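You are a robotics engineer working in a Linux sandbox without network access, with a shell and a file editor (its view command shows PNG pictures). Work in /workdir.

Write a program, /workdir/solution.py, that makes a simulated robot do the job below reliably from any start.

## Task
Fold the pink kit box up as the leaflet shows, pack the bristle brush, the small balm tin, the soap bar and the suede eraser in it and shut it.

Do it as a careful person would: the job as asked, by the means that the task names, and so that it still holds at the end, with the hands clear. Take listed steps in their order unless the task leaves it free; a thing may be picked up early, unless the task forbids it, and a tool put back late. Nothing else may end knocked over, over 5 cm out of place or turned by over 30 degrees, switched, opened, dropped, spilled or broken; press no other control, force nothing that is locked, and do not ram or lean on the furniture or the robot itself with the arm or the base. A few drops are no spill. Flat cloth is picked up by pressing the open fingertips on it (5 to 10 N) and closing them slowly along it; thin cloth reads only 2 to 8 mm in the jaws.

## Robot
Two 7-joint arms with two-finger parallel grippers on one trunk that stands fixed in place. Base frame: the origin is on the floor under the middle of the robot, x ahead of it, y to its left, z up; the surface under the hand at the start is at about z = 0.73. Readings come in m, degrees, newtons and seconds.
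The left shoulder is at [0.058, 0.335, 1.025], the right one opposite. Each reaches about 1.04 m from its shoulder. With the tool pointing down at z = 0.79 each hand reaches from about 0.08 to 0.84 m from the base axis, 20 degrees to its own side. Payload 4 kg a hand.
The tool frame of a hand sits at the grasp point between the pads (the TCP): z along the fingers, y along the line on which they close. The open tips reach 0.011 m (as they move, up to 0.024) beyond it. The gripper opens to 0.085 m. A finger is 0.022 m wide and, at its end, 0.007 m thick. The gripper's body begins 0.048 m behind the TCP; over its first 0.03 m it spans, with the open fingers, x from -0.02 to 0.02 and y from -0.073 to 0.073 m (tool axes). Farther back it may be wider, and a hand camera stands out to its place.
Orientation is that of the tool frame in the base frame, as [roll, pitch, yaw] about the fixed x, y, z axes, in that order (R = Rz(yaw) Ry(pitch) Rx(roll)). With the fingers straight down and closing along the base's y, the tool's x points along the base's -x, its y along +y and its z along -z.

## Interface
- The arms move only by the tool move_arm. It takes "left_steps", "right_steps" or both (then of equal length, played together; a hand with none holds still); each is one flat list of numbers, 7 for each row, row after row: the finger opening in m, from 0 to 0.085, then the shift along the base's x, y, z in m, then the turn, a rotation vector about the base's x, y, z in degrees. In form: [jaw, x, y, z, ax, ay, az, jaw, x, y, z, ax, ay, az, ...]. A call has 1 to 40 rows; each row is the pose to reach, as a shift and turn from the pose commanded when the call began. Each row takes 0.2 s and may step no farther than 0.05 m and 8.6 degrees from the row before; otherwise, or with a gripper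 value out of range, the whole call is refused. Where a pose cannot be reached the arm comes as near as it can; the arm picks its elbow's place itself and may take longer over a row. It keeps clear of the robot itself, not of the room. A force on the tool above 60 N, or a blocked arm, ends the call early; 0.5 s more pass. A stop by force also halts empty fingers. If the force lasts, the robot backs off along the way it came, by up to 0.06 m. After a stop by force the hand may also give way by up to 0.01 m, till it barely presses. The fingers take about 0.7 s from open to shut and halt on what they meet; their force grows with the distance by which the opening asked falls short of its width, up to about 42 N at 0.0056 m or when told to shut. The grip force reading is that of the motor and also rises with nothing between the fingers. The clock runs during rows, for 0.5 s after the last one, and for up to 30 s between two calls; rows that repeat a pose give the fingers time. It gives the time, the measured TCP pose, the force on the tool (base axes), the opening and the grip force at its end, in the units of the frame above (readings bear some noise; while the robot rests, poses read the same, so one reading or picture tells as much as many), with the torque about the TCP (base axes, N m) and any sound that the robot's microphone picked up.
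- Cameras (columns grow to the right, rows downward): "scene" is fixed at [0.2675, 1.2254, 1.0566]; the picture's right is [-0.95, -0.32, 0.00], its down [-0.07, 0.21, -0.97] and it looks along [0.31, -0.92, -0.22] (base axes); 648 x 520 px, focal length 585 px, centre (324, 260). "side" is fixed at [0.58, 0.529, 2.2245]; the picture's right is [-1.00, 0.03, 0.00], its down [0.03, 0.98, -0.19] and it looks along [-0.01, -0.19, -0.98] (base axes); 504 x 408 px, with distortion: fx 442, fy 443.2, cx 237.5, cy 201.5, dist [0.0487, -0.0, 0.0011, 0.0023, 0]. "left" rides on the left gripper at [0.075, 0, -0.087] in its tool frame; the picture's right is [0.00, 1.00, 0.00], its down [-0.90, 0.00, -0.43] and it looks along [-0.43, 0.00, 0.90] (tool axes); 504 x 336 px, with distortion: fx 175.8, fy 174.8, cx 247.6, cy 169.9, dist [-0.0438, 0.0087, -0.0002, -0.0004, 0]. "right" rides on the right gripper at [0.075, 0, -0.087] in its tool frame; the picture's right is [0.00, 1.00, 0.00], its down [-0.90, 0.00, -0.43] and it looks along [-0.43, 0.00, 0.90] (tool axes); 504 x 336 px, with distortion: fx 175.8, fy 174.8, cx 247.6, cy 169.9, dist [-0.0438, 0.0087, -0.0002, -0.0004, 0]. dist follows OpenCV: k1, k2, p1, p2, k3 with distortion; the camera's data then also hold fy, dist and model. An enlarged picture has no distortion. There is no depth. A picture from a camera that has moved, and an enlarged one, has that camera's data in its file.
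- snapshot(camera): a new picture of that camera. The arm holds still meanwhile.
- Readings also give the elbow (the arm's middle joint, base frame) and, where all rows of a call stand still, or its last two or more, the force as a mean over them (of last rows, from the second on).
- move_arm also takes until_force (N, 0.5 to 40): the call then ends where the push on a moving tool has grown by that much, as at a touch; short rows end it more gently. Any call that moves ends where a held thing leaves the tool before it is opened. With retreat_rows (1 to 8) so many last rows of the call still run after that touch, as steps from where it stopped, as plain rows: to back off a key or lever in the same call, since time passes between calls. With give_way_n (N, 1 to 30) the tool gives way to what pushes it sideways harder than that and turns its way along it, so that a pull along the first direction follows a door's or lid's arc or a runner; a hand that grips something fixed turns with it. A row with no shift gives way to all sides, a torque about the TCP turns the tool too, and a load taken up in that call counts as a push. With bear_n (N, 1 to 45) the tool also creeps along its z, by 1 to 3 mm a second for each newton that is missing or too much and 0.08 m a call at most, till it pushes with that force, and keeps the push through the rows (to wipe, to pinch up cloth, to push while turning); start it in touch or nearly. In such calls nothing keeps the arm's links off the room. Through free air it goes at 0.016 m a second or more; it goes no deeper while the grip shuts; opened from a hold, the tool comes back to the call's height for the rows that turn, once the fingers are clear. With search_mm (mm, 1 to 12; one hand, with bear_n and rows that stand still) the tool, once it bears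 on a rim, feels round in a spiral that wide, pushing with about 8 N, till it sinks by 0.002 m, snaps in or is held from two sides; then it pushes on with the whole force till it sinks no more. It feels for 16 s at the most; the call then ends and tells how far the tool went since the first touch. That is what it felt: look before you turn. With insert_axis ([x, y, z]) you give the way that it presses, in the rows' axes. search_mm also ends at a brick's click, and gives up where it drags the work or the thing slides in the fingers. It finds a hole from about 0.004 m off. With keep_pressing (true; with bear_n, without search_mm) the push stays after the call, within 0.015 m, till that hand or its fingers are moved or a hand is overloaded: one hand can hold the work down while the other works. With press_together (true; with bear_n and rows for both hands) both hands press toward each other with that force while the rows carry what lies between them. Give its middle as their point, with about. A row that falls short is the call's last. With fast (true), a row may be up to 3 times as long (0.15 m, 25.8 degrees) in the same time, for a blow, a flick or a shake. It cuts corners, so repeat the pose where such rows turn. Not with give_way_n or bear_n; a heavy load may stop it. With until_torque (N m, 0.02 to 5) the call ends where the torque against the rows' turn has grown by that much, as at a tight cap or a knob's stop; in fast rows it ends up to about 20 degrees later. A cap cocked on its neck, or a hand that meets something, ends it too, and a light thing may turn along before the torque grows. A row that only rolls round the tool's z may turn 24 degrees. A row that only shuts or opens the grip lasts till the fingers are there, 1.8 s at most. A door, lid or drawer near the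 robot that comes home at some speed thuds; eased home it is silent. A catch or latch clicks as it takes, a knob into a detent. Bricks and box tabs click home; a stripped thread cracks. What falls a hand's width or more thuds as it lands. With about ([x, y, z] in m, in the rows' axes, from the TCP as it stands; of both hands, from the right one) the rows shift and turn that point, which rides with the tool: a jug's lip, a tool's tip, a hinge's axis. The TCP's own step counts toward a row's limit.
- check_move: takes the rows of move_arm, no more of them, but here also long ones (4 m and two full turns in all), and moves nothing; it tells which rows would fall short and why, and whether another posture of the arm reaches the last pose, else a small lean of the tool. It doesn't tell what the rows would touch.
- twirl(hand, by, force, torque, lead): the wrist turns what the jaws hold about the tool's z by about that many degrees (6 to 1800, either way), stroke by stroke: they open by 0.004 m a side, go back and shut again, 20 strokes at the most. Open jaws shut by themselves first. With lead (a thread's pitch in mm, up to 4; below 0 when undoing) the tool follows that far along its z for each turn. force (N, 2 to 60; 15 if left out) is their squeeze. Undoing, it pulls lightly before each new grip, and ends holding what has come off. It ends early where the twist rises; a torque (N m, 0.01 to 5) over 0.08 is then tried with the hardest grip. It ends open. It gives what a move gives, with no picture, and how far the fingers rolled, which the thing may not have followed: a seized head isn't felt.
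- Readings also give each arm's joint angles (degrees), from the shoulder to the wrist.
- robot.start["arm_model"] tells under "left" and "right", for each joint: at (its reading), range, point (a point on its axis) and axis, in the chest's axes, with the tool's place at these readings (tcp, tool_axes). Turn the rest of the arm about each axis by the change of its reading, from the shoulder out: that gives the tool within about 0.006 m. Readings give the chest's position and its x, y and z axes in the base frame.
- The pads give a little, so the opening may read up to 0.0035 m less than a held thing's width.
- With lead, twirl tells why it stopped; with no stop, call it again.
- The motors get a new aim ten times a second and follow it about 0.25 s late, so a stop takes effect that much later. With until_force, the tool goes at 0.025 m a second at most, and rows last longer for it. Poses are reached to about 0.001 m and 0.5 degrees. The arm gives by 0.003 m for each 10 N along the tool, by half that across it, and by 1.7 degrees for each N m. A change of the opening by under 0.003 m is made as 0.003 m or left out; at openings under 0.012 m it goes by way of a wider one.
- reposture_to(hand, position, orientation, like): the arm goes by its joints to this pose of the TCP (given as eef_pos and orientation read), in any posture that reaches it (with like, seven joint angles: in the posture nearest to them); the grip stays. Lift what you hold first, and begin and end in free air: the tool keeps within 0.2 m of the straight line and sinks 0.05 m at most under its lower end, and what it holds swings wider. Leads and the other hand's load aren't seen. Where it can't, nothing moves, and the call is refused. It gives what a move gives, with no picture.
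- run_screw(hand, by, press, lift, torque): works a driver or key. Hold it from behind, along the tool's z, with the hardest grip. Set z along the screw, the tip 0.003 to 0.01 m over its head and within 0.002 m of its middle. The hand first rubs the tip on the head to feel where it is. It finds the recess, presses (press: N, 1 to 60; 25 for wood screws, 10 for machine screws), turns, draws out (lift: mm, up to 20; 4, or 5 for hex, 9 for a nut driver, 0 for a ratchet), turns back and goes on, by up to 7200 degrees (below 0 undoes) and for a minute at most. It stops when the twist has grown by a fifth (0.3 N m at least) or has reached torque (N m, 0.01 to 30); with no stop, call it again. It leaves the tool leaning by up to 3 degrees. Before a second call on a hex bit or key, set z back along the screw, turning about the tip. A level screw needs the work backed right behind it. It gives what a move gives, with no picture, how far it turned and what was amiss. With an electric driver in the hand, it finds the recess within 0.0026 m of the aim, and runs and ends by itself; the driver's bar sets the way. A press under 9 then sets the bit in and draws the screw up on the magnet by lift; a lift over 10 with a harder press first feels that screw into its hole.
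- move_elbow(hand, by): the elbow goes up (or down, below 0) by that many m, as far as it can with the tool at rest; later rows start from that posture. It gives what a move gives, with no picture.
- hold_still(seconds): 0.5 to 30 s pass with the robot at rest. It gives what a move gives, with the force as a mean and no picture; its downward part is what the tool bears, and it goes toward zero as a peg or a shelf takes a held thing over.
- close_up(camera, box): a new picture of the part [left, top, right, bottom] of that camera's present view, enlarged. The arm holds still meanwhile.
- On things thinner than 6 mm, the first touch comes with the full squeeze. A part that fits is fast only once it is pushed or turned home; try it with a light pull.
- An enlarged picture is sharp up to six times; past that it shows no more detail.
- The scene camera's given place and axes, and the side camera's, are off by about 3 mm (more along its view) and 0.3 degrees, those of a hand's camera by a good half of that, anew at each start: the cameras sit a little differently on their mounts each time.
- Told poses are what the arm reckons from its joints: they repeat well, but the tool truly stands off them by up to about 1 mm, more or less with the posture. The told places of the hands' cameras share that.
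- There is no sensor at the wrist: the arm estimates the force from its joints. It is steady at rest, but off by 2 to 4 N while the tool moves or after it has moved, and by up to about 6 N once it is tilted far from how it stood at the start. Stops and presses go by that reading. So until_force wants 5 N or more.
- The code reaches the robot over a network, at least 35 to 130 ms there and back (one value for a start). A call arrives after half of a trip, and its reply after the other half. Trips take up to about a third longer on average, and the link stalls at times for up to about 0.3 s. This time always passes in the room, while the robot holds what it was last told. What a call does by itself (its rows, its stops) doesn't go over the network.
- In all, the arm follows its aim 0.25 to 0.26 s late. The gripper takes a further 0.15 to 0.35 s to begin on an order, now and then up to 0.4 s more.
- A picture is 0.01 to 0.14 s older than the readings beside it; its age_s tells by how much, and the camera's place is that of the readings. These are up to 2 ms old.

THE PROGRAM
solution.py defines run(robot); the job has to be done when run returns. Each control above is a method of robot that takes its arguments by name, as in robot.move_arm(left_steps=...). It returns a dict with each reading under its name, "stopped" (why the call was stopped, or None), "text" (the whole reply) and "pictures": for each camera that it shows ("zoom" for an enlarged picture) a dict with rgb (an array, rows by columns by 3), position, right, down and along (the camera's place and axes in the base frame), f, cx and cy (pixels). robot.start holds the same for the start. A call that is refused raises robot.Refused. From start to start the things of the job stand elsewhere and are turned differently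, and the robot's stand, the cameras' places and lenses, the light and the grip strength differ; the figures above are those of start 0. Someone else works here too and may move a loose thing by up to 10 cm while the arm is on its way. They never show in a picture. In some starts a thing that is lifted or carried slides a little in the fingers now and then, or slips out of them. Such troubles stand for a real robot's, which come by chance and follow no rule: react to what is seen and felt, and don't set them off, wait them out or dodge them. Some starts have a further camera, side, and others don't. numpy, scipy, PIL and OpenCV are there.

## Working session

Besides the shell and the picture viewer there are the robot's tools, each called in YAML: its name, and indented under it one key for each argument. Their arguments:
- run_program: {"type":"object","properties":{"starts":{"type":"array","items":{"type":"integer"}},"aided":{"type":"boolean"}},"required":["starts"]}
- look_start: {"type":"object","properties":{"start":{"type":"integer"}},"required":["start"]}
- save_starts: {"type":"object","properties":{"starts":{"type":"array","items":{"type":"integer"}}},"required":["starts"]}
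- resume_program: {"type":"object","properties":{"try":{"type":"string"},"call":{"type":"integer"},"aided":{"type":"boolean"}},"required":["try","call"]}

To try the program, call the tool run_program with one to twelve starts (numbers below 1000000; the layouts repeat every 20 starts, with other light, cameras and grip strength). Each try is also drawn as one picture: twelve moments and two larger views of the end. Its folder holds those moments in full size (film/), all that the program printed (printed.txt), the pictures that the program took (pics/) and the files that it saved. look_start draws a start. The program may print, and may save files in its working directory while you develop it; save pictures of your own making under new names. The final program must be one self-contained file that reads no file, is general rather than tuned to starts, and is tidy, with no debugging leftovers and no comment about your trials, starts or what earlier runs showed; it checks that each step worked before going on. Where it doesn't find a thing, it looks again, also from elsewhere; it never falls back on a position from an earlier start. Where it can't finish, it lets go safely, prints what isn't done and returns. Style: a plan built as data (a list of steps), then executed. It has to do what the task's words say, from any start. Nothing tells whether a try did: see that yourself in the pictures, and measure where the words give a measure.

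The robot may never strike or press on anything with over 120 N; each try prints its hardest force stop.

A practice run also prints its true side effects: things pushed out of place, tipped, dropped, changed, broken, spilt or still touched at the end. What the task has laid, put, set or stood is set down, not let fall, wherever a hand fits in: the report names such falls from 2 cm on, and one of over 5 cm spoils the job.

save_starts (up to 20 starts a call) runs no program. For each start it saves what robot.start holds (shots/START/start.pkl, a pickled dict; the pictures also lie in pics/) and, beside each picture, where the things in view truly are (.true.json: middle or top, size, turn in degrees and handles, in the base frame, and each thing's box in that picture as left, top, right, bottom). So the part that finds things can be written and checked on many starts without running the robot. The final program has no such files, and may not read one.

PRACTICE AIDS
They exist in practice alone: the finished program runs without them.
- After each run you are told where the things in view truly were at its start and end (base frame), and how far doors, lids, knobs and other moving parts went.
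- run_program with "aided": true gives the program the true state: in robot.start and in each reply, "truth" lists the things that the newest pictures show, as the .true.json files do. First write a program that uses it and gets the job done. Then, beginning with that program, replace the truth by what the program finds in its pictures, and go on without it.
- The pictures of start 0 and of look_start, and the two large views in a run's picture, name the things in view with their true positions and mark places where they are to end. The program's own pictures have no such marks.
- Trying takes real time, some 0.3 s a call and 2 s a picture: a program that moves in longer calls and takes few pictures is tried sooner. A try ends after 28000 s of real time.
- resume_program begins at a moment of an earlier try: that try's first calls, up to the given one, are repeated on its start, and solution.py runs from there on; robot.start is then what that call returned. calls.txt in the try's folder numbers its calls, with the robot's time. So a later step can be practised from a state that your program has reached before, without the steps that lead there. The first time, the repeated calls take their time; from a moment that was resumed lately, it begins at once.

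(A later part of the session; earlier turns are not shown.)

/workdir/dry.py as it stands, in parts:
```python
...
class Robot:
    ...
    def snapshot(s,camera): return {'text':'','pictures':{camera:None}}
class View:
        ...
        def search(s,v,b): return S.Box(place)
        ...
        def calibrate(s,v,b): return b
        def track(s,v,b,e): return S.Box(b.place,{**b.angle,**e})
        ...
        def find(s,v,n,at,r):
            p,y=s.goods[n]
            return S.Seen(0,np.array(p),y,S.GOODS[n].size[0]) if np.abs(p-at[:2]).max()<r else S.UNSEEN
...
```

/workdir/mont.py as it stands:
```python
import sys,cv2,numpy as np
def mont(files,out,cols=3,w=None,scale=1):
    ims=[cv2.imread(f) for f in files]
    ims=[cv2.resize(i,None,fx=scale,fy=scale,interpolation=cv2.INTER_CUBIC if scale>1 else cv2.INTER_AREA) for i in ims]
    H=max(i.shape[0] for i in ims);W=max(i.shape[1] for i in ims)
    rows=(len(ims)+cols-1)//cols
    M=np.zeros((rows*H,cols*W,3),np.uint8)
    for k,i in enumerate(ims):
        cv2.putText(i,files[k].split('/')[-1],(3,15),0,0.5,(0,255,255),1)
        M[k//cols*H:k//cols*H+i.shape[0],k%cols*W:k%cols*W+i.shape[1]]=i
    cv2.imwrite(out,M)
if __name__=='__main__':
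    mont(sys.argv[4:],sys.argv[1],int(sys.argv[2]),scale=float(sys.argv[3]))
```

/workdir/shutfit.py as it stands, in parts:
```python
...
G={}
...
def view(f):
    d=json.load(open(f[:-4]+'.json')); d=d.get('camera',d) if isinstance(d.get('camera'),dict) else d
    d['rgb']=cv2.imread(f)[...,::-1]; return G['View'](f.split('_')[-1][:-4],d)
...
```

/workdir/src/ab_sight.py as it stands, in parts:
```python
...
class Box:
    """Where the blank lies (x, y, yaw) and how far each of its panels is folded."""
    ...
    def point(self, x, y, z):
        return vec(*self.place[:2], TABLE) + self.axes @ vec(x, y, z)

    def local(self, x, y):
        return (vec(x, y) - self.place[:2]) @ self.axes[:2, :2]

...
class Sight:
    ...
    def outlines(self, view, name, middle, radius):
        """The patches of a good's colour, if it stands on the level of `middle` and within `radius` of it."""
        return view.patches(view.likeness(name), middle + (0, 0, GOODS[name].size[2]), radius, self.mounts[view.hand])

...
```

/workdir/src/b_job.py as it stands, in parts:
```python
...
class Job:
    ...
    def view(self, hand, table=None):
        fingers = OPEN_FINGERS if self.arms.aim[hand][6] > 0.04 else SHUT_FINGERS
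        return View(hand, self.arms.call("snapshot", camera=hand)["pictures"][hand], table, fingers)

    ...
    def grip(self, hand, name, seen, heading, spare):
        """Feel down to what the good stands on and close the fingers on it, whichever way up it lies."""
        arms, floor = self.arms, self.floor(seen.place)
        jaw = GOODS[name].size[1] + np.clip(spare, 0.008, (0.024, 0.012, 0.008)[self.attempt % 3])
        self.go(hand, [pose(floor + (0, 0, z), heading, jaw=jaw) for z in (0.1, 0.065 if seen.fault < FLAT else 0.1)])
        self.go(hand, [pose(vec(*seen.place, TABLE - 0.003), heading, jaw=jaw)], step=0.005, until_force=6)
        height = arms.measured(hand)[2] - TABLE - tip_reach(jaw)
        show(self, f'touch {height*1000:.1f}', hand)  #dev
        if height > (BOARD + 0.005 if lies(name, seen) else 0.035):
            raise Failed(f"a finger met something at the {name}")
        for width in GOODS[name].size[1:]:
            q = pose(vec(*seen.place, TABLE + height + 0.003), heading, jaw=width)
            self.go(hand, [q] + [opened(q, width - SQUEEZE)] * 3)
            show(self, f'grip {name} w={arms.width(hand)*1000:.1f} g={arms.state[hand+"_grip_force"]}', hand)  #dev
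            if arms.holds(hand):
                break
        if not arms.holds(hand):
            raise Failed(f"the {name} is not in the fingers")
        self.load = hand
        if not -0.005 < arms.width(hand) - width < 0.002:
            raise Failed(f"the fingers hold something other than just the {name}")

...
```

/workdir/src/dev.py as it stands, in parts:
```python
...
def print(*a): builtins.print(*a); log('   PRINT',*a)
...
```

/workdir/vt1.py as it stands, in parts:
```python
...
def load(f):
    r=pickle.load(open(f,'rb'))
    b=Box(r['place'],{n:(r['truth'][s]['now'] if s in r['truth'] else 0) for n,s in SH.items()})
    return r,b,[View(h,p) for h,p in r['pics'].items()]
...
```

View /workdir/m1.png

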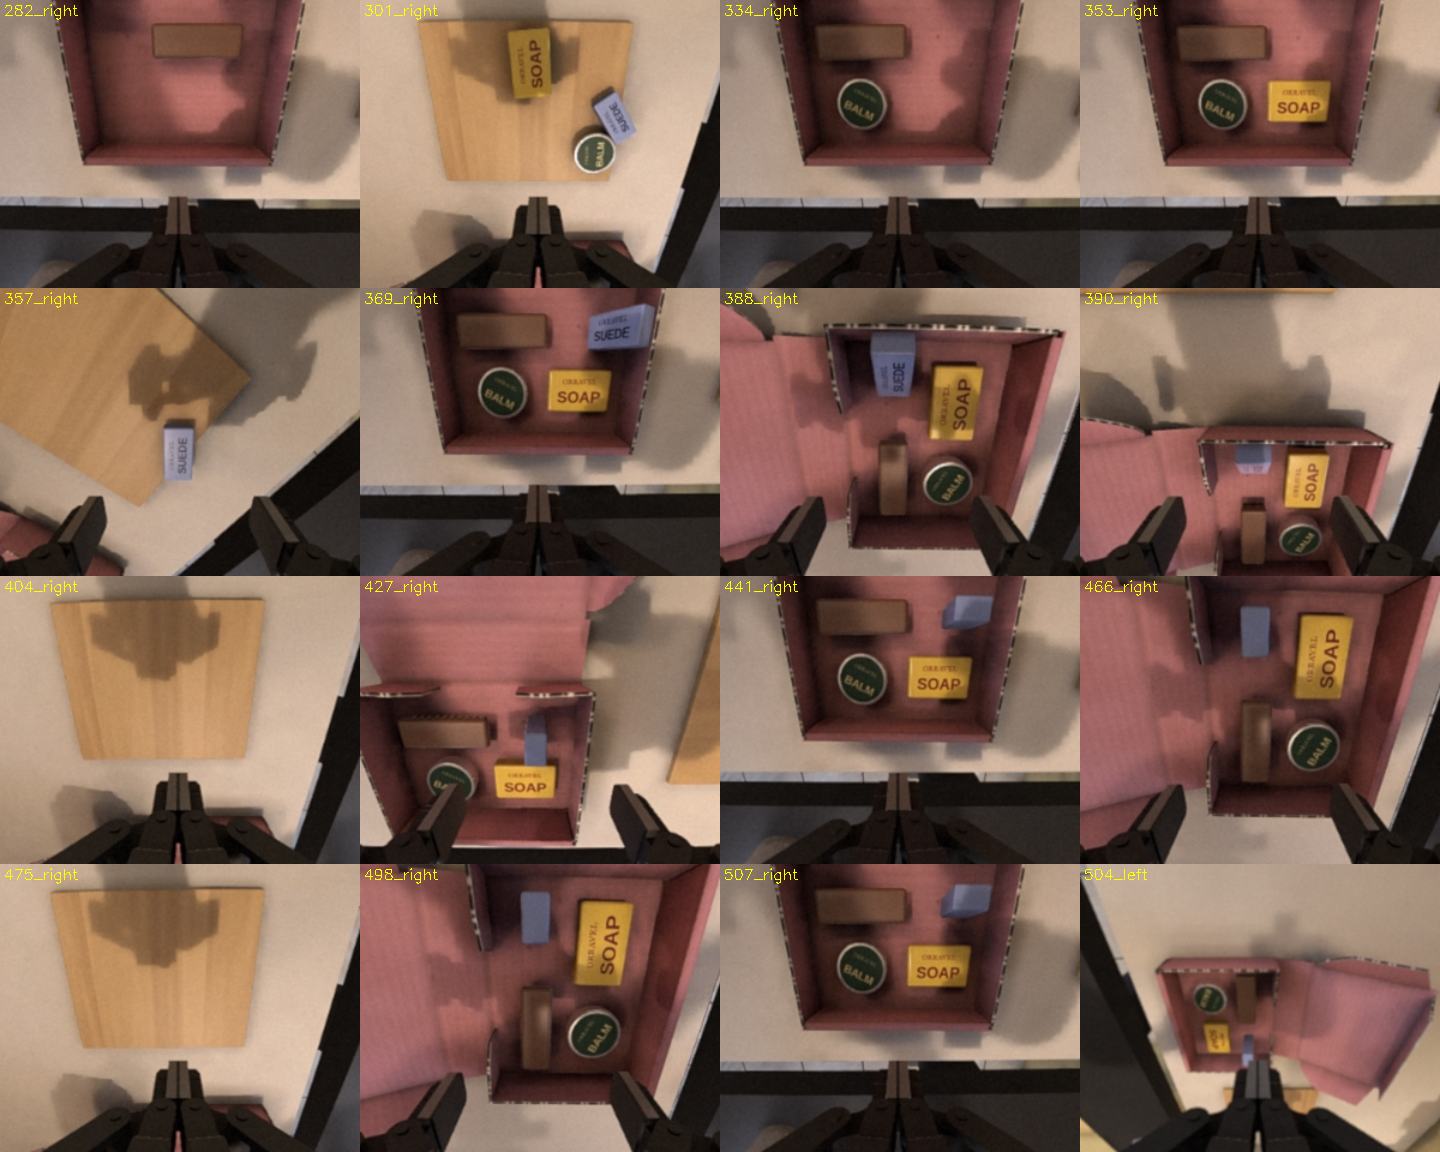

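```bash
cd /workdir && cat probe.py; cat mkstate.py; f(){ awk -v a=$2 -v b=$3 'NR>1{d=$2-p} {p=$2} $1>=a&&$1<=b{printf "%s:%s%.1f ", $1, substr($4,1,1), d} END{print ""}' runs/$1/calls.txt; }; echo 343; f 119_start343 228 300; echo 341; f 119_start341 226 345; echo 354; f 119_start354 226 260
```

```text
import numpy as np
def run(robot):
    s=robot.start
    for h in ('left','right'): print(h,s[h+'_eef_pos'],s[h+'_orientation'],s[h+'_contact_force'],s[h+'_gripper_width'],s[h+'_joint angles'])
    print([l for l in s['text'].split('\n') if not l.startswith(('left','right','chest','time','truth'))])
    robot.close_up(camera='scene',box=[200,200,480,400])
    for c in ('left','right'): robot.snapshot(camera=c)
"""mkstate.py RUN DONE PICNUMBER(left) -> x_state.py : resume a final-build try after a look"""
import sys,pickle,base64
from shutfit import *
run,done,pic=sys.argv[1],int(sys.argv[2]),int(sys.argv[3])
F=[f for f in sorted(glob.glob(run+'/pics/*.png')) if not os.path.basename(f).startswith('000') and re.search('left|right',f)]
S=G['Sight'](); Box=G['Box']; V=[view(f) for f in F[:6]]
b=S.search(V[:2],Box((0.48,0.15,0))); b=S.calibrate(V[2:],b); berth=min(.44,b.place[0]-.078)
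ang=dict(b.angle)
for st in G['PLAN'][:done]: ang.update({n:u for n,(_,u,_) in st.folds.items()})
W=[view(f'{run}/pics/{pic:03d}_left.png'),view(f'{run}/pics/{pic+1:03d}_right.png')]
t=S.track(W,S.search(W,Box(b.place,ang)),{n:u for n,(_,u,_) in G['PLAN'][done-1].folds.items()})
print(b.place,t.place,{k:round(v) for k,v in t.angle.items()},S.mounts)
k=dict(place=t.place,angle=t.angle,mounts=S.mounts,table={v.hand:v.table for v in W},berth=berth)
open('x_state.py','w').write(f'''
DONE={done}
def begin(job,left):
    k=pickle.loads(base64.b64decode({base64.b64encode(pickle.dumps(k))!r}))
    job.box=Box(k['place'],k['angle']); job.sight.mounts=k['mounts']; job.table=k['table']; job.berth=k['berth']
    job.packed=[n for s in PLAN[:DONE] if s.action is Job.pack for n in s.arguments[-1:]]
    job.arms.aim={{h:np.r_[job.arms.measured(h,90*SIGN[h])[:6],0] for h in HANDS}}
    [job.view(h) for h in HANDS]; job.sight.share=(1,1); show(job,'begin'); return left[DONE:]
''')
343
228:m2.0 229:m4.3 230:s0.0 231:s0.1 232:m3.9 233:s0.1 234:m1.6 235:s0.1 236:m1.0 237:m3.9 238:m2.2 239:m3.6 240:m1.9 241:m1.9 242:m2.9 243:s0.1 244:s0.0 245:m5.0 246:s0.0 247:m3.3 248:s0.0 249:m3.2 250:s0.1 251:m1.6 252:m3.7 253:m1.9 254:m3.1 255:m3.6 256:m2.9 257:m4.0 258:s0.0 259:s0.1 260:m4.6 261:s0.1 262:m3.5 263:s0.0 264:m1.8 265:s0.1 266:m1.4 267:s0.1 268:m2.0 269:m3.6 270:m2.3 271:m3.9 272:m3.6 273:m2.9 274:m2.3 275:r1.6 276:s0.1 277:s0.0 278:m3.9 279:s0.0 280:m3.5 281:s0.0 282:m1.8 283:s0.1 284:m1.0 285:m3.7 286:m1.8 287:m2.9 288:m3.7 289:m2.0 290:m2.3 291:s0.1 292:s0.0 293:m3.9 294:s0.0 295:m6.5 296:m1.0 297:m0.9 298:m0.8 299:m0.7 300:m0.8 
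341
226:s0.1 227:s0.1 228:m5.2 229:s0.0 230:m1.7 231:s0.1 232:m1.6 233:m3.7 234:m2.3 235:m3.6 236:m3.3 237:m2.2 238:m2.2 239:s0.1 240:s0.1 241:m3.8 242:s0.1 243:m3.3 244:s0.1 245:m2.2 246:s0.1 247:m1.8 248:s0.1 249:m1.9 250:m2.2 251:m0.8 252:m0.8 253:m0.8 254:m0.8 255:m1.7 256:m1.0 257:m2.6 258:s0.1 259:s0.1 260:m2.3 261:s0.2 262:m2.3 263:s0.0 264:m1.7 265:s0.1 266:m1.5 267:m3.8 268:m1.8 269:m1.4 270:m3.7 271:m2.2 272:m2.2 273:s0.0 274:s0.1 275:m3.9 276:s0.1 277:m3.3 278:s0.1 279:m3.3 280:s0.0 281:m1.7 282:m3.8 283:m2.0 284:m3.7 285:m3.6 286:m2.9 287:m4.0 288:s0.1 289:s0.1 290:m4.6 291:s0.1 292:m3.5 293:s0.2 294:m1.6 295:s0.1 296:m1.4 297:s0.1 298:m1.2 299:m3.8 300:m2.5 301:m3.0 302:m3.8 303:m2.7 304:m2.2 305:r1.9 306:s0.1 307:s0.1 308:m4.7 309:s0.1 310:m3.5 311:s0.1 312:m2.0 313:s0.1 314:m1.0 315:m3.8 316:m1.8 317:m3.2 318:m3.5 319:m3.0 320:m2.1 321:s0.1 322:s0.1 323:m4.7 324:s0.0 325:m3.7 326:s0.1 327:m2.2 328:s0.1 329:m3.0 330:s0.0 331:m2.7 332:s0.1 333:m3.0 334:s0.1 335:m3.2 336:s0.1 337:m5.4 338:s0.1 339:m2.1 340:s0.1 341:m5.4 342:s0.1 343:m1.4 344:s0.1 345:m1.7 
354
226:m1.4 227:m2.0 228:m4.2 229:s0.1 230:s0.0 231:m3.5 232:s0.1 233:m1.8 234:s0.1 235:m1.1 236:m3.7 237:m2.3 238:m3.5 239:m3.7 240:m2.2 241:m2.9 242:s0.1 243:s0.1 244:m3.8 245:s0.1 246:m3.3 247:s0.1 248:m3.2 249:s0.1 250:m1.6 251:m3.7 252:m2.0 253:m3.8 254:m3.6 255:m3.1 256:m4.0 257:s0.2 258:s0.1 259:m3.8 260:s0.1 
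```

```bash
cd /workdir && cat > probe.py <<'E'
import numpy as np
def run(robot):
    s=robot.start
    for h in ('right',): print(h,s[h+'_eef_pos'],s[h+'_orientation'],s[h+'_contact_force'],s[h+'_ft_torque'],s[h+'_gripper_width'],s[h+'_grip_force'])
    print(s['stopped'],[l for l in s['text'].split('\n') if not l.startswith(('left','right','chest','time','truth'))])
    robot.close_up(camera='scene',box=[200,200,480,400])
    for c in ('right',): robot.snapshot(camera=c)
E
cp probe.py solution.py
```

```text
(no output)
```

resume_program:
  try: "119_start343"
  call: 240

```text
start 343: the program ran to its end; ended at 433 s after 2 calls; force stops 0; side effects: ck brush is still touched; picture: runs/120_start343/film.png
truly, at the start (base frame, m): pink kit box middle [0.502, 0.123, 0.731], turned -90.0 degrees; bristle brush middle [0.555, -0.21, 0.749], turned -90.0 degrees; pink kit box inside top [0.503, 0.123, 0.733], turned -90.0 degrees; small balm tin middle [0.48, -0.145, 0.748], turned -90.0 degrees; soap bar middle [0.475, -0.238, 0.748], turned -86.0 degrees; suede eraser middle [0.402, -0.18, 0.747], turned -95.0 degrees; goods board middle [0.48, -0.19, 0.734], turned -90.0 degrees; pink kit box left side middle [0.501, 0.239, 0.731], turned to 0.0 degrees (shut 90.0, open 0.0); pink kit box back wall middle [0.603, 0.123, 0.731], turned to -0.0 degrees (shut 90.0, open 0.0); pink kit box left back ear middle [0.602, 0.239, 0.731], turned to 0.0 degrees (shut 90.0, open 0.0); pink kit box front wall middle [0.4, 0.122, 0.731], turned to -0.0 degrees (shut 90.0, open 0.0); pink kit box left front ear middle [0.399, 0.238, 0.731], turned to -0.0 degrees (shut 90.0, open 0.0); pink kit box wall top middle [0.373, 0.122, 0.731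], turned to -0.0 degrees (shut 90.0, open 0.0); pink kit box right side middle [0.502, 0.007, 0.731], turned to 0.0 degrees (shut 90.0, open 0.0); pink kit box right back ear middle [0.603, 0.007, 0.731], turned to 0.0 degrees (shut 90.0, open 0.0); pink kit box inner wall middle [0.345, 0.122, 0.731], turned to 0.0 degrees (shut 90.0, open 0.0)
truly, at the end (base frame, m): pink kit box middle [0.423, 0.13, 0.731], turned -87.0 degrees; bristle brush middle [0.452, 0.188, 0.792], turned -88.0 degrees; pink kit box inside top [0.425, 0.13, 0.733], turned -87.0 degrees; small balm tin middle [0.48, -0.145, 0.748], turned -90.0 degrees; soap bar middle [0.475, -0.238, 0.748], turned -86.0 degrees; suede eraser middle [0.402, -0.18, 0.747], turned -95.0 degrees; pink kit box left back ear middle [0.491, 0.199, 0.757], turned to 92.5 degrees (shut 90.0, open 0.0); pink kit box left side middle [0.418, 0.222, 0.756], turned to 88.7 degrees (shut 90.0, open 0.0); pink kit box back wall middle [0.522, 0.136, 0.742], turned to 24.8 degrees (shut 90.0, open 0.0); pink kit box right back ear middle [0.499, 0.07, 0.757], turned to 92.4 degrees (shut 90.0, open 0.0); pink kit box wall top middle [0.35, 0.126, 0.781], turned to 80.8 degrees (shut 90.0, open 0.0); pink kit box inner wall middle [0.354, 0.126, 0.757], turned to 98.3 degrees (shut 90.0, open 0.0); pink kit box front wall middle [0.347, 0.125, 0.756], turned to 89.5 degrees (shut 90.0, open 0.0); pink kit box left front ear middle [0.347, 0.188, 0.757], turned to 89.9 degrees (shut 90.0, open 0.0); pink kit box right side middle [0.429, 0.038, 0.756], turned to 88.7 degrees (shut 90.0, open 0.0); pink kit box right front ear middle [0.354, 0.063, 0.757], turned to 89.9 degrees (shut 90.0, open 0.0)
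truly, parts that move: pink kit box left side turns from 90 (shut) to 0 (open) degrees: 0 at the start, 0 to 137.5 on the way, 88.7 at the end; pink kit box back wall turns from 90 (shut) to 0 (open) degrees: -0 at the start, -1.8 to 90.6 on the way, 24.8 at the end; pink kit box left back ear turns from 90 (shut) to 0 (open) degrees: 0 at the start, -5.1 to 172 on the way, 92.5 at the end; pink kit box front wall turns from 90 (shut) to 0 (open) degrees: -0 at the start, -0.1 to 90.7 on the way, 89.5 at the end; pink kit box left front ear turns from 90 (shut) to 0 (open) degrees: -0 at the start, -5.1 to 172 on the way, 89.9 at the end; pink kit box wall top turns from 90 (shut) to 0 (open) degrees: -0 at the start, -0 to 85.6 on the way, 80.8 at the end; pink kit box right side turns from 90 (shut) to 0 (open) degrees: 0 at the start, 0 to 136.8 on the way, 88.7 at the end; pink kit box right back ear turns from 90 (shut) to 0 (open) degrees: 0 at the start, -3.9 to 172 on the way, 92.4 at the end
right [0.4523, 0.155, 0.8044] [-179.9, 0.1, -88.5] [-2.9, -0.5, 1.3] [-0.05, -0.53, 0.04] 0.0281 21.0
stopped in row 7 (right hand): the force on the tool changed by as much as was asked; the commanded pose now lies on the row's line, as far along as the tool got ["stopped in row 7 (right hand): the force on the tool changed by as much as was asked; the commanded pose now lies on the row's line, as far along as the tool got"]
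```

resume_program:
  try: "119_start341"
  call: 235

```text
start 341: the program ran to its end; ended at 432 s after 2 calls; force stops 0; side effects: ck brush is still touched; picture: runs/121_start341/film.png
truly, at the start (base frame, m): pink kit box middle [0.435, 0.155, 0.731], turned -90.0 degrees; bristle brush middle [0.505, -0.16, 0.749], turned -90.0 degrees; pink kit box inside top [0.437, 0.155, 0.733], turned -90.0 degrees; small balm tin middle [0.43, -0.095, 0.748], turned -90.0 degrees; soap bar middle [0.425, -0.188, 0.748], turned -86.0 degrees; suede eraser middle [0.352, -0.13, 0.747], turned -95.0 degrees; pink kit box left back ear middle [0.536, 0.271, 0.731], turned to 0.0 degrees (shut 90.0, open 0.0); pink kit box left side middle [0.435, 0.271, 0.731], turned to 0.0 degrees (shut 90.0, open 0.0); pink kit box back wall middle [0.537, 0.155, 0.731], turned to -0.0 degrees (shut 90.0, open 0.0); pink kit box left lid wing middle [0.636, 0.261, 0.731], turned to 0.0 degrees (shut 90.0, open 0.0); pink kit box left front ear middle [0.333, 0.271, 0.731], turned to -0.0 degrees (shut 90.0, open 0.0); pink kit box lid middle [0.633, 0.155, 0.731], turned to 0.0 degrees (shut 90.0, open 0.0); pink kit box front wall middle [0.334, 0.155, 0.731], turned to -0.0 degrees (shut 90.0, open 0.0); pink kit box wall top middle [0.306, 0.155, 0.731], turned to -0.0 degrees (shut 90.0, open 0.0); pink kit box right back ear middle [0.536, 0.039, 0.731], turned to 0.0 degrees (shut 90.0, open 0.0); pink kit box right side middle [0.435, 0.039, 0.731], turned to 0.0 degrees (shut 90.0, open 0.0)
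truly, at the end (base frame, m): pink kit box middle [0.356, 0.151, 0.731], turned -90.0 degrees; bristle brush middle [0.387, 0.134, 0.801], turned -89.0 degrees; pink kit box inside top [0.358, 0.151, 0.733], turned -90.0 degrees; small balm tin middle [0.35, -0.094, 0.748], turned -87.0 degrees; soap bar middle [0.425, -0.188, 0.748], turned -86.0 degrees; suede eraser middle [0.33, -0.135, 0.747], turned -54.0 degrees; pink kit box left back ear middle [0.428, 0.216, 0.757], turned to 92.6 degrees (shut 90.0, open 0.0); pink kit box left side middle [0.356, 0.243, 0.756], turned to 88.7 degrees (shut 90.0, open 0.0); pink kit box back wall middle [0.456, 0.152, 0.74], turned to 19.3 degrees (shut 90.0, open 0.0); pink kit box wall top middle [0.283, 0.151, 0.781], turned to 81.5 degrees (shut 90.0, open 0.0); pink kit box inner wall middle [0.287, 0.151, 0.757], turned to 97.5 degrees (shut 90.0, open 0.0); pink kit box right back ear middle [0.428, 0.087, 0.757], turned to 93.0 degrees (shut 90.0, open 0.0); pink kit box left front ear middle [0.283, 0.214, 0.757], turned to 89.9 degrees (shut 90.0, open 0.0); pink kit box front wall middle [0.279, 0.151, 0.756], turned to 89.5 degrees (shut 90.0, open 0.0); pink kit box right side middle [0.357, 0.059, 0.756], turned to 88.7 degrees (shut 90.0, open 0.0); pink kit box right front ear middle [0.283, 0.088, 0.757], turned to 89.9 degrees (shut 90.0, open 0.0)
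truly, parts that move: pink kit box left back ear turns from 90 (shut) to 0 (open) degrees: 0 at the start, -5.2 to 172 on the way, 92.6 at the end; pink kit box left side turns from 90 (shut) to 0 (open) degrees: 0 at the start, 0 to 137.5 on the way, 88.7 at the end; pink kit box back wall turns from 90 (shut) to 0 (open) degrees: -0 at the start, -1.4 to 88 on the way, 19.3 at the end; pink kit box left lid wing turns from 90 (shut) to 0 (open) degrees: 0 at the start, 0 to 94 on the way, 46.2 at the end; pink kit box left front ear turns from 90 (shut) to 0 (open) degrees: -0 at the start, -5.2 to 171.9 on the way, 89.9 at the end; pink kit box lid turns from 90 (shut) to 0 (open) degrees: 0 at the start, 0 to 37.5 on the way, 9.8 at the end; pink kit box front wall turns from 90 (shut) to 0 (open) degrees: -0 at the start, -0.1 to 90.7 on the way, 89.5 at the end; pink kit box wall top turns from 90 (shut) to 0 (open) degrees: -0 at the start, -0.1 to 87 on the way, 81.5 at the end
right [0.387, 0.1841, 0.8232] [-180.0, -0.2, -89.9] [1.3, 0.7, -1.8] [-0.08, 0.23, 0.04] 0.0281 20.9
None []
```

resume_program:
  try: "119_start341"
  call: 318

```text
start 341: the program ran to its end; ended at 578 s after 2 calls; force stops 0; side effects: none; picture: runs/122_start341/film.png
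truly, at the start (base frame, m): pink kit box middle [0.435, 0.155, 0.731], turned -90.0 degrees; bristle brush middle [0.505, -0.16, 0.749], turned -90.0 degrees; pink kit box inside top [0.437, 0.155, 0.733], turned -90.0 degrees; small balm tin middle [0.43, -0.095, 0.748], turned -90.0 degrees; soap bar middle [0.425, -0.188, 0.748], turned -86.0 degrees; suede eraser middle [0.352, -0.13, 0.747], turned -95.0 degrees; pink kit box left back ear middle [0.536, 0.271, 0.731], turned to 0.0 degrees (shut 90.0, open 0.0); pink kit box left side middle [0.435, 0.271, 0.731], turned to 0.0 degrees (shut 90.0, open 0.0); pink kit box back wall middle [0.537, 0.155, 0.731], turned to -0.0 degrees (shut 90.0, open 0.0); pink kit box left lid wing middle [0.636, 0.261, 0.731], turned to 0.0 degrees (shut 90.0, open 0.0); pink kit box left front ear middle [0.333, 0.271, 0.731], turned to -0.0 degrees (shut 90.0, open 0.0); pink kit box lid middle [0.633, 0.155, 0.731], turned to 0.0 degrees (shut 90.0, open 0.0); pink kit box front wall middle [0.334, 0.155, 0.731], turned to -0.0 degrees (shut 90.0, open 0.0); pink kit box wall top middle [0.306, 0.155, 0.731], turned to -0.0 degrees (shut 90.0, open 0.0); pink kit box right back ear middle [0.536, 0.039, 0.731], turned to 0.0 degrees (shut 90.0, open 0.0); pink kit box right side middle [0.435, 0.039, 0.731], turned to 0.0 degrees (shut 90.0, open 0.0)
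truly, at the end (base frame, m): pink kit box middle [0.355, 0.164, 0.731], turned -88.0 degrees; bristle brush middle [0.379, 0.198, 0.743], turned -92.0 degrees; pink kit box inside top [0.357, 0.164, 0.733], turned -88.0 degrees; small balm tin middle [0.42, 0.047, 0.739], turned -69.0 degrees; soap bar middle [0.334, 0.111, 0.742], turned -89.0 degrees; suede eraser middle [0.352, -0.13, 0.747], turned -95.0 degrees; pink kit box right side middle [0.358, 0.072, 0.756], turned to 88.7 degrees (shut 90.0, open 0.0); pink kit box right back ear middle [0.429, 0.102, 0.757], turned to 92.9 degrees (shut 90.0, open 0.0); pink kit box right front ear middle [0.284, 0.098, 0.757], turned to 89.9 degrees (shut 90.0, open 0.0); pink kit box back wall middle [0.455, 0.167, 0.74], turned to 19.7 degrees (shut 90.0, open 0.0); pink kit box inner wall middle [0.286, 0.161, 0.757], turned to 97.6 degrees (shut 90.0, open 0.0); pink kit box wall top middle [0.282, 0.161, 0.781], turned to 81.5 degrees (shut 90.0, open 0.0); pink kit box front wall middle [0.278, 0.161, 0.756], turned to 89.5 degrees (shut 90.0, open 0.0); pink kit box left back ear middle [0.425, 0.231, 0.757], turned to 92.6 degrees (shut 90.0, open 0.0); pink kit box left side middle [0.352, 0.256, 0.756], turned to 88.7 degrees (shut 90.0, open 0.0); pink kit box left front ear middle [0.28, 0.224, 0.757], turned to 89.9 degrees (shut 90.0, open 0.0)
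truly, parts that move: pink kit box left back ear turns from 90 (shut) to 0 (open) degrees: 0 at the start, 0 to 92.6 on the way, 92.6 at the end; pink kit box left side turns from 90 (shut) to 0 (open) degrees: 0 at the start, 0 to 88.7 on the way, 88.7 at the end; pink kit box back wall turns from 90 (shut) to 0 (open) degrees: -0 at the start, -0 to 19.7 on the way, 19.7 at the end; pink kit box left lid wing turns from 90 (shut) to 0 (open) degrees: 0 at the start, 0 to 46.2 on the way, 46.2 at the end; pink kit box left front ear turns from 90 (shut) to 0 (open) degrees: -0 at the start, -0 to 89.9 on the way, 89.9 at the end; pink kit box lid turns from 90 (shut) to 0 (open) degrees: 0 at the start, 0 to 10.3 on the way, 10.3 at the end; pink kit box front wall turns from 90 (shut) to 0 (open) degrees: -0 at the start, -0 to 89.5 on the way, 89.5 at the end; pink kit box wall top turns from 90 (shut) to 0 (open) degrees: -0 at the start, -0 to 81.5 on the way, 81.5 at the end
right [0.3837, 0.103, 0.7723] [-180.0, 0.0, -90.2] [-0.5, 1.2, 0.0] [-0.18, 0.01, -0.04] 0.0232 0.0
None []
```

```bash
cd /workdir && cp v/solution_118.py solution.py; python3 mont.py m1.png 2 1.2 runs/120_start343/pics/*_right.png runs/121_start341/pics/*_right.png; ls runs/120_start343/pics runs/121_start341/pics; cat shutfit.py | head -30
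```

```text
runs/120_start343/pics:
281_zoom.json
281_zoom.png
282_right.json
282_right.png

runs/121_start341/pics:
276_zoom.json
276_zoom.png
277_right.json
277_right.png
import sys,json,glob,os,numpy as np,cv2,re
from multiprocessing import Pool
G={}
exec(''.join(l for f in ('a_rig.py','ab_sight.py','b_job.py') for l in open('src/'+f) if not l.rstrip().endswith('#dev')).replace('          job.find_blank()','        job.find_blank()'),G)
def view(f):
    d=json.load(open(f[:-4]+'.json')); d=d.get('camera',d) if isinstance(d.get('camera'),dict) else d
    d['rgb']=cv2.imread(f)[...,::-1]; return G['View'](f.split('_')[-1][:-4],d)
def one(run):
    cv2.setNumThreads(1)
    F=[f for f in sorted(glob.glob(run+'/pics/*.png')) if not os.path.basename(f).startswith('000') and re.search('left|right',f)]
    S=G['Sight'](); Box=G['Box']
    V=[view(f) for f in F[:6]]
    b=S.search(V[:2],Box((0.48,0.15,0))); b=S.calibrate(V[2:],b)
    k=-8 if run.endswith('110_start316') else -4
    W=[view(f) for f in F[k:][:2]]
    mid=(W[0].origin+W[1].origin)/2; yaw=np.degrees(np.arctan2(W[0].axes[1,0],W[0].axes[0,0]))
    ang=dict.fromkeys(G['FOLDS'],89.); ang.update({'back wall':85,'lid':65,'left wing':81,'right wing':80,'flap':91,'left back ear':94,'right back ear':94})
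    b=Box((mid[0]-0.05,mid[1]-0.05*np.sin(np.radians(yaw)),yaw),ang)
    W0=[view(f) for f in F[k-2:][:2]]
    b=S.track(W0,b,{n:u for n,(_,u,_) in G['PLAN'][-3].folds.items()})
    t=S.track(W,b,{n:u for n,(_,u,_) in G['SHUT'].items()})
    g=S.fit(W,Box(b.place,{**b.angle,'back wall':90,'lid':92}),(8,3))
    c=[S.cost(W,Box(g.place,{**g.angle,'lid':a})) for a in (92,0,6,12,18,30,60,72,78,84,90,96,102,108,120)]
    return f"{run[5:]} w{b.angle['left wing']:.0f},{b.angle['right wing']:.0f} -> bw{t.angle['back wall']:.0f} lid{t.angle['lid']:.0f} fl{t.angle['flap']:.0f} c92={c[0]:.0f} "+' '.join(f'{x-c[0]:.0f}' for x in c[1:])
if __name__=='__main__':
    with Pool(os.cpu_count()) as p:
        for l in p.imap(one,sys.argv[1:]): print(l)
```

View /workdir/m1.png

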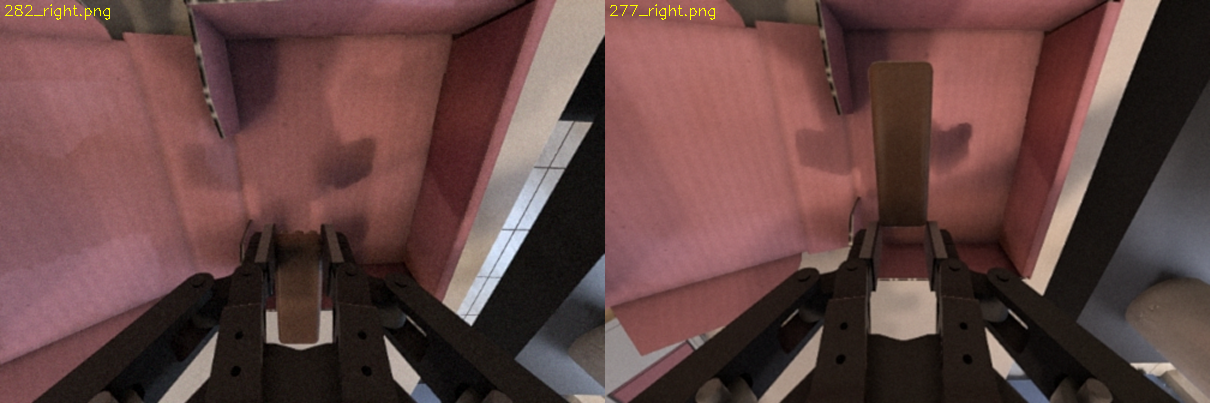

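```bash
cd /workdir && ls x_*.py | tr '\n' ' '; cat > chk.py <<'E'
import sys
from shutfit import *
np.set_printoptions(precision=1,suppress=True)
run=sys.argv[1]
F=[f for f in sorted(glob.glob(run+'/pics/*.png')) if not os.path.basename(f).startswith('000') and re.search('left|right',f)]
S=G['Sight'](); Box=G['Box']; V=[view(f) for f in F[:6]]
b=S.search(V[:2],Box((0.48,0.15,0))); b=S.calibrate(V[2:],b)
ang=dict(b.angle)
for st in G['PLAN'][:13]: ang.update({n:u for n,(_,u,_) in st.folds.items()})
def v2(f,table):
    d=json.load(open(f[:-4]+'.json')); d=d.get('camera',d) if isinstance(d.get('camera'),dict) else d
    d['rgb']=cv2.imread(f)[...,::-1]; return G['View'](f.split('_')[-1][:-4],d,table)
for a in sys.argv[2:]:
    pic,c=map(int,a.split(','))
    W=[view(f'{run}/pics/{pic:03d}_left.png'),view(f'{run}/pics/{pic+1:03d}_right.png')]
    t=S.track(W,S.search(W,Box(b.place,ang)),{n:u for n,(_,u,_) in G['PLAN'][12].folds.items()})
    VV=[v2(f'{run}/pics/{c:03d}_right.png',W[1].table),*W]; print(a,t.place*(1000,1000,1))
    for n in G['GOODS']:
        f=[S.find(v,n,t.point(0,0,.003),.1) for v in VV]
        if any(x.place is not None for x in f): print('  ',n,*[f'| f{x.fault:.2f} L{x.length*1000:.0f} {t.local(*x.place)*1000}' if x.place is not None else '| -' for x in f])
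E
python3 chk.py runs/119_start343 282,285 333,337; python3 chk.py runs/119_start341 504,507; python3 mont.py m1.png 3 0.9 runs/119_start343/pics/{337_right,375_left,376_right}.png
```

```text
x_begin.py x_bend.py x_crowd.py x_d.py x_dbg.py x_diag.py x_drop.py x_odd.py x_off.py x_once.py x_state.py x_two.py 282,285 [421.8 131.    3.5]
   bristle brush | f0.12 L75 [31.5 44.7] | f0.13 L72 [33.4 46.3] | f0.47 L54 [33.1 33. ]
   suede eraser | f1.15 L32 [-97.3 -73.6] | - | f1.39 L43 [-97.  -12.5]
333,337 [418.1 130.3   3.1]
   bristle brush | f0.06 L76 [30.9 44.7] | f0.13 L72 [32.9 45.5] | f0.21 L67 [32.7 37. ]
   small balm tin | f0.04 L40 [-23.5  38.3] | f0.06 L41 [-22.8  38. ] | f0.05 L39 [-23.   38.8]
   soap bar | f0.04 L63 [-23.2 -41.8] | f0.19 L72 [-21.  -37.9] | f0.10 L66 [-19.3 -42.9]
   suede eraser | f0.03 L55 [ 29.8 -44. ] | f0.23 L64 [ 30.9 -39.7] | f0.12 L55 [ 31.1 -45.2]
504,507 [352.4 148.4  -0.5]
   bristle brush | f0.05 L80 [30.2 33.3] | f0.16 L89 [31.6 39.8] | f0.04 L80 [32.9 32.2]
   small balm tin | f0.05 L41 [-23.3  37.3] | f0.02 L39 [-23.8  35.3] | f0.13 L38 [-22.3  36.8]
   soap bar | f0.02 L62 [-21.1 -40.2] | f0.21 L73 [-20.7 -36.7] | f0.00 L62 [-18.6 -41.2]
   suede eraser | f0.29 L43 [ 35.6 -61.2] | f0.39 L48 [ 30.  -56.7] | f0.67 L36 [ 29.8 -34.7]
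```

View /workdir/m1.png

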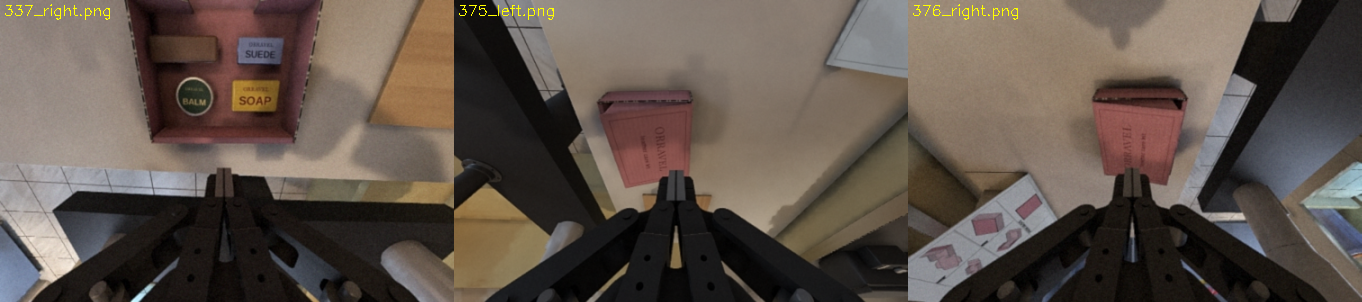

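```bash
cd /workdir && cat x_odd.py; python3 - <<'E'
from shutfit import *
np.set_printoptions(precision=1,suppress=True)
for f,tf,tcp in (('runs/120_start343/pics/282_right.png','runs/119_start343/pics/269_right.png',[0.4523,0.155,0.8044]),('runs/121_start341/pics/277_right.png','runs/119_start341/pics/265_right.png',[0.387,0.1841,0.8232])):
    d=json.load(open(f[:-4]+'.json')); d=d.get('camera',d) if isinstance(d.get('camera'),dict) else d
    d['rgb']=cv2.imread(f)[...,::-1]; v=G['View']('right',d,view(tf).table,G['OPEN_FINGERS'])
    S=G['Sight'](); m=np.array(tcp)-(0,0,G['tip_reach'](.028)+.003)
    s=S.find(v,'bristle brush',m,.1); print(s.fault,(s.place-tcp[:2])*1000,s.length, [((p.min(0)-tcp[:2])*1000,(p.max(0)-tcp[:2])*1000) for p in S.outlines(v,'bristle brush',m,.1)])
E
```

```text
ODD=[('left', [0.5528, 0.2956, 0.9786], [148.0, -49.0, 104.0, 80.0, 47.0, 86.0, 139.0]), ('left', [0.5175, 0.2545, 1.023], [151.0, -40.0, 108.0, 81.0, 38.0, 86.0, 138.0]), ('left', [0.5175, 0.2545, 1.023], [-29.0, 40.0, -72.0, 81.0, -142.0, -86.0, -42.0]), ('left', [0.4512, 0.3026, 1.0563], [135.0, -29.0, 103.0, 90.0, 29.0, 84.0, 147.0]), ('right', [0.4525, -0.301, 1.0266], [134.0, -39.0, 92.0, 94.0, 40.0, 86.0, 135.0]), ('right', [0.5079, -0.3173, 0.9663], [140.0, -44.0, 104.0, 91.0, 44.0, 79.0, 139.0]), ('right', [0.5079, -0.3173, 0.9663], [-40.0, 44.0, -76.0, 91.0, -136.0, -79.0, -41.0]), ('right', [0.4487, -0.3071, 1.0461], [132.0, -37.0, 91.0, 92.0, 37.0, 88.0, 138.0]), ('right', [0.5324, -0.3658, 0.9791], [-144.0, -40.0, -108.0, 88.0, -38.0, 81.0, -141.0]), ('right', [0.4747, -0.4103, 1.0349], [-141.0, -33.0, -97.0, 91.0, -33.0, 85.0, -134.0]), ('left', [0.5199, 0.1578, 1.0093], [0.0, 30.0, -34.0, 78.0, -163.0, -76.0, -34.0]), ('left', [0.5329, 0.2975, 0.97], [148.0, -40.0,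 116.0, 86.0, 37.0, 77.0, 145.0]), ('right', [0.4526, -0.3006, 1.0678], [134.0, -34.0, 94.0, 88.0, 34.0, 89.0, 141.0]), ('left', [0.5156, 0.3567, 0.98], [-153.0, -28.0, -133.0, 91.0, -21.0, 71.0, -156.0]), ('left', [0.3754, 0.0289, 1.0421], [-141.0, -18.0, 174.0, 85.0, 2.0, 77.0, 134.0]), ('right', [0.5329, -0.3307, 0.9962], [144.0, -39.0, 114.0, 83.0, 36.0, 80.0, 150.0]), ('right', [0.5118, -0.3625, 0.9648], [-141.0, -39.0, -106.0, 94.0, -39.0, 77.0, -139.0])]

def run(robot):
    job=Job(robot); B=Box((.48,.15,0)); Job.view=lambda s,h,t=None: type('V',(),dict(hand=h,table=None))
    for h,p,like in ODD:
        try:
            job.travel({o:pose(vec(.5,.3*SIGN[o],1.0),0) for o in HANDS})
            r=robot.reposture_to(hand=h,position=list(p),orientation=[180,0,180],like=like)
        except robot.Refused as e:
            log('setup refused',h,like,str(e)[:150]); continue
        log('CASE',h,like,np.round(r[h+'_joint angles']))
        job.arms.state=r; job.arms.aim[h]=job.arms.measured(h,r[h+'_joint angles'][6]*-SIGN[h])
        try: job.view_from_sides(B)
        except (Failed,robot.Refused) as e: log('  FAILED',str(e)[:250])
0.2778768618074169 [-2.8 23.8] 0.07316415405273438 [(array([25., 39.]), array([31., 45.])), (array([-34.,  36.]), array([-25.,  47.])), (array([ 14., -13.]), array([24.,  7.])), (array([-24., -13.]), array([12., 59.]))]
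0.27075005717775275 [ -0.4 -54.1] 0.07221686553955078 [(array([24., 31.]), array([32., 40.])), (array([-32.,  31.]), array([-26.,  37.])), (array([-30.,  18.]), array([-24.,  24.])), (array([-23., -16.]), array([-15.,  -1.])), (array([-12., -90.]), array([ 12., -18.]))]
```

```bash
cd /workdir && ls && wc -l src/*.py solution.py && cmp solution.py v/solution_118.py && cat mk.py
```

```text
__pycache__
arm.py
chk.py
crop.py
dry.pkl
dry.py
dry2.py
dryrep.py
e1.py
e1_full.py
e2.py
kin.py
layouts.pkl
lg.sh
lib0.py
lk.sh
log.txt
m1.png
m215.png
m302.png
m314.png
m314b.png
m314c.png
m316.png
mk.py
mk.sh
mkstate.py
mont.py
pics
probe.py
rect.py
rect2.py
runs
shots
shutfit.py
sl.sh
solution.py
src
start0
t_false.py
t_kin.py
t_sw.py
t_sw2.py
v
vt1.py
vt10.py
vt11.py
vt12.py
vt13.py
vt14.py
vt2.py
vt3.py
vt4.py
vt5.py
vt6.py
vt7.py
vt8.py
vt9.py
x1.py
x_begin.py
x_bend.py
x_crowd.py
x_d.py
x_dbg.py
x_diag.py
x_drop.py
x_odd.py
x_off.py
x_once.py
x_state.py
x_two.py
   178 src/a_rig.py
   310 src/ab_sight.py
   752 src/b_job.py
   280 src/b_job_045.py
   267 src/b_job_old.py
    84 src/dev.py
  1193 solution.py
  3064 total
#!/usr/bin/env python3
"""mk.py final | mk.py LAST [run dirs with kept.pkl] [extra.py]"""
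import sys,re,pickle,base64,py_compile
src=''.join(open('src/'+f).read() for f in ('a_rig.py','ab_sight.py','b_job.py'))
if sys.argv[1]=='final':
    src=''.join(l for l in src.splitlines(True) if not l.rstrip().endswith('#dev'))
    src=src.replace('          job.find_blank()','        job.find_blank()')
else:
    K={}
    for d in sys.argv[2:]:
        if not d.endswith('.py'): K.update(pickle.load(open(d+'/kept.pkl','rb')))
    src+=open('src/dev.py').read()+f"LAST={sys.argv[1]}\nSTATES={base64.b64encode(pickle.dumps(K))!r}\n"
    for d in sys.argv[2:]:
        if d.endswith('.py'): src+=open(d).read()
open('solution.py','w').write(src); py_compile.compile('solution.py',doraise=True)
```

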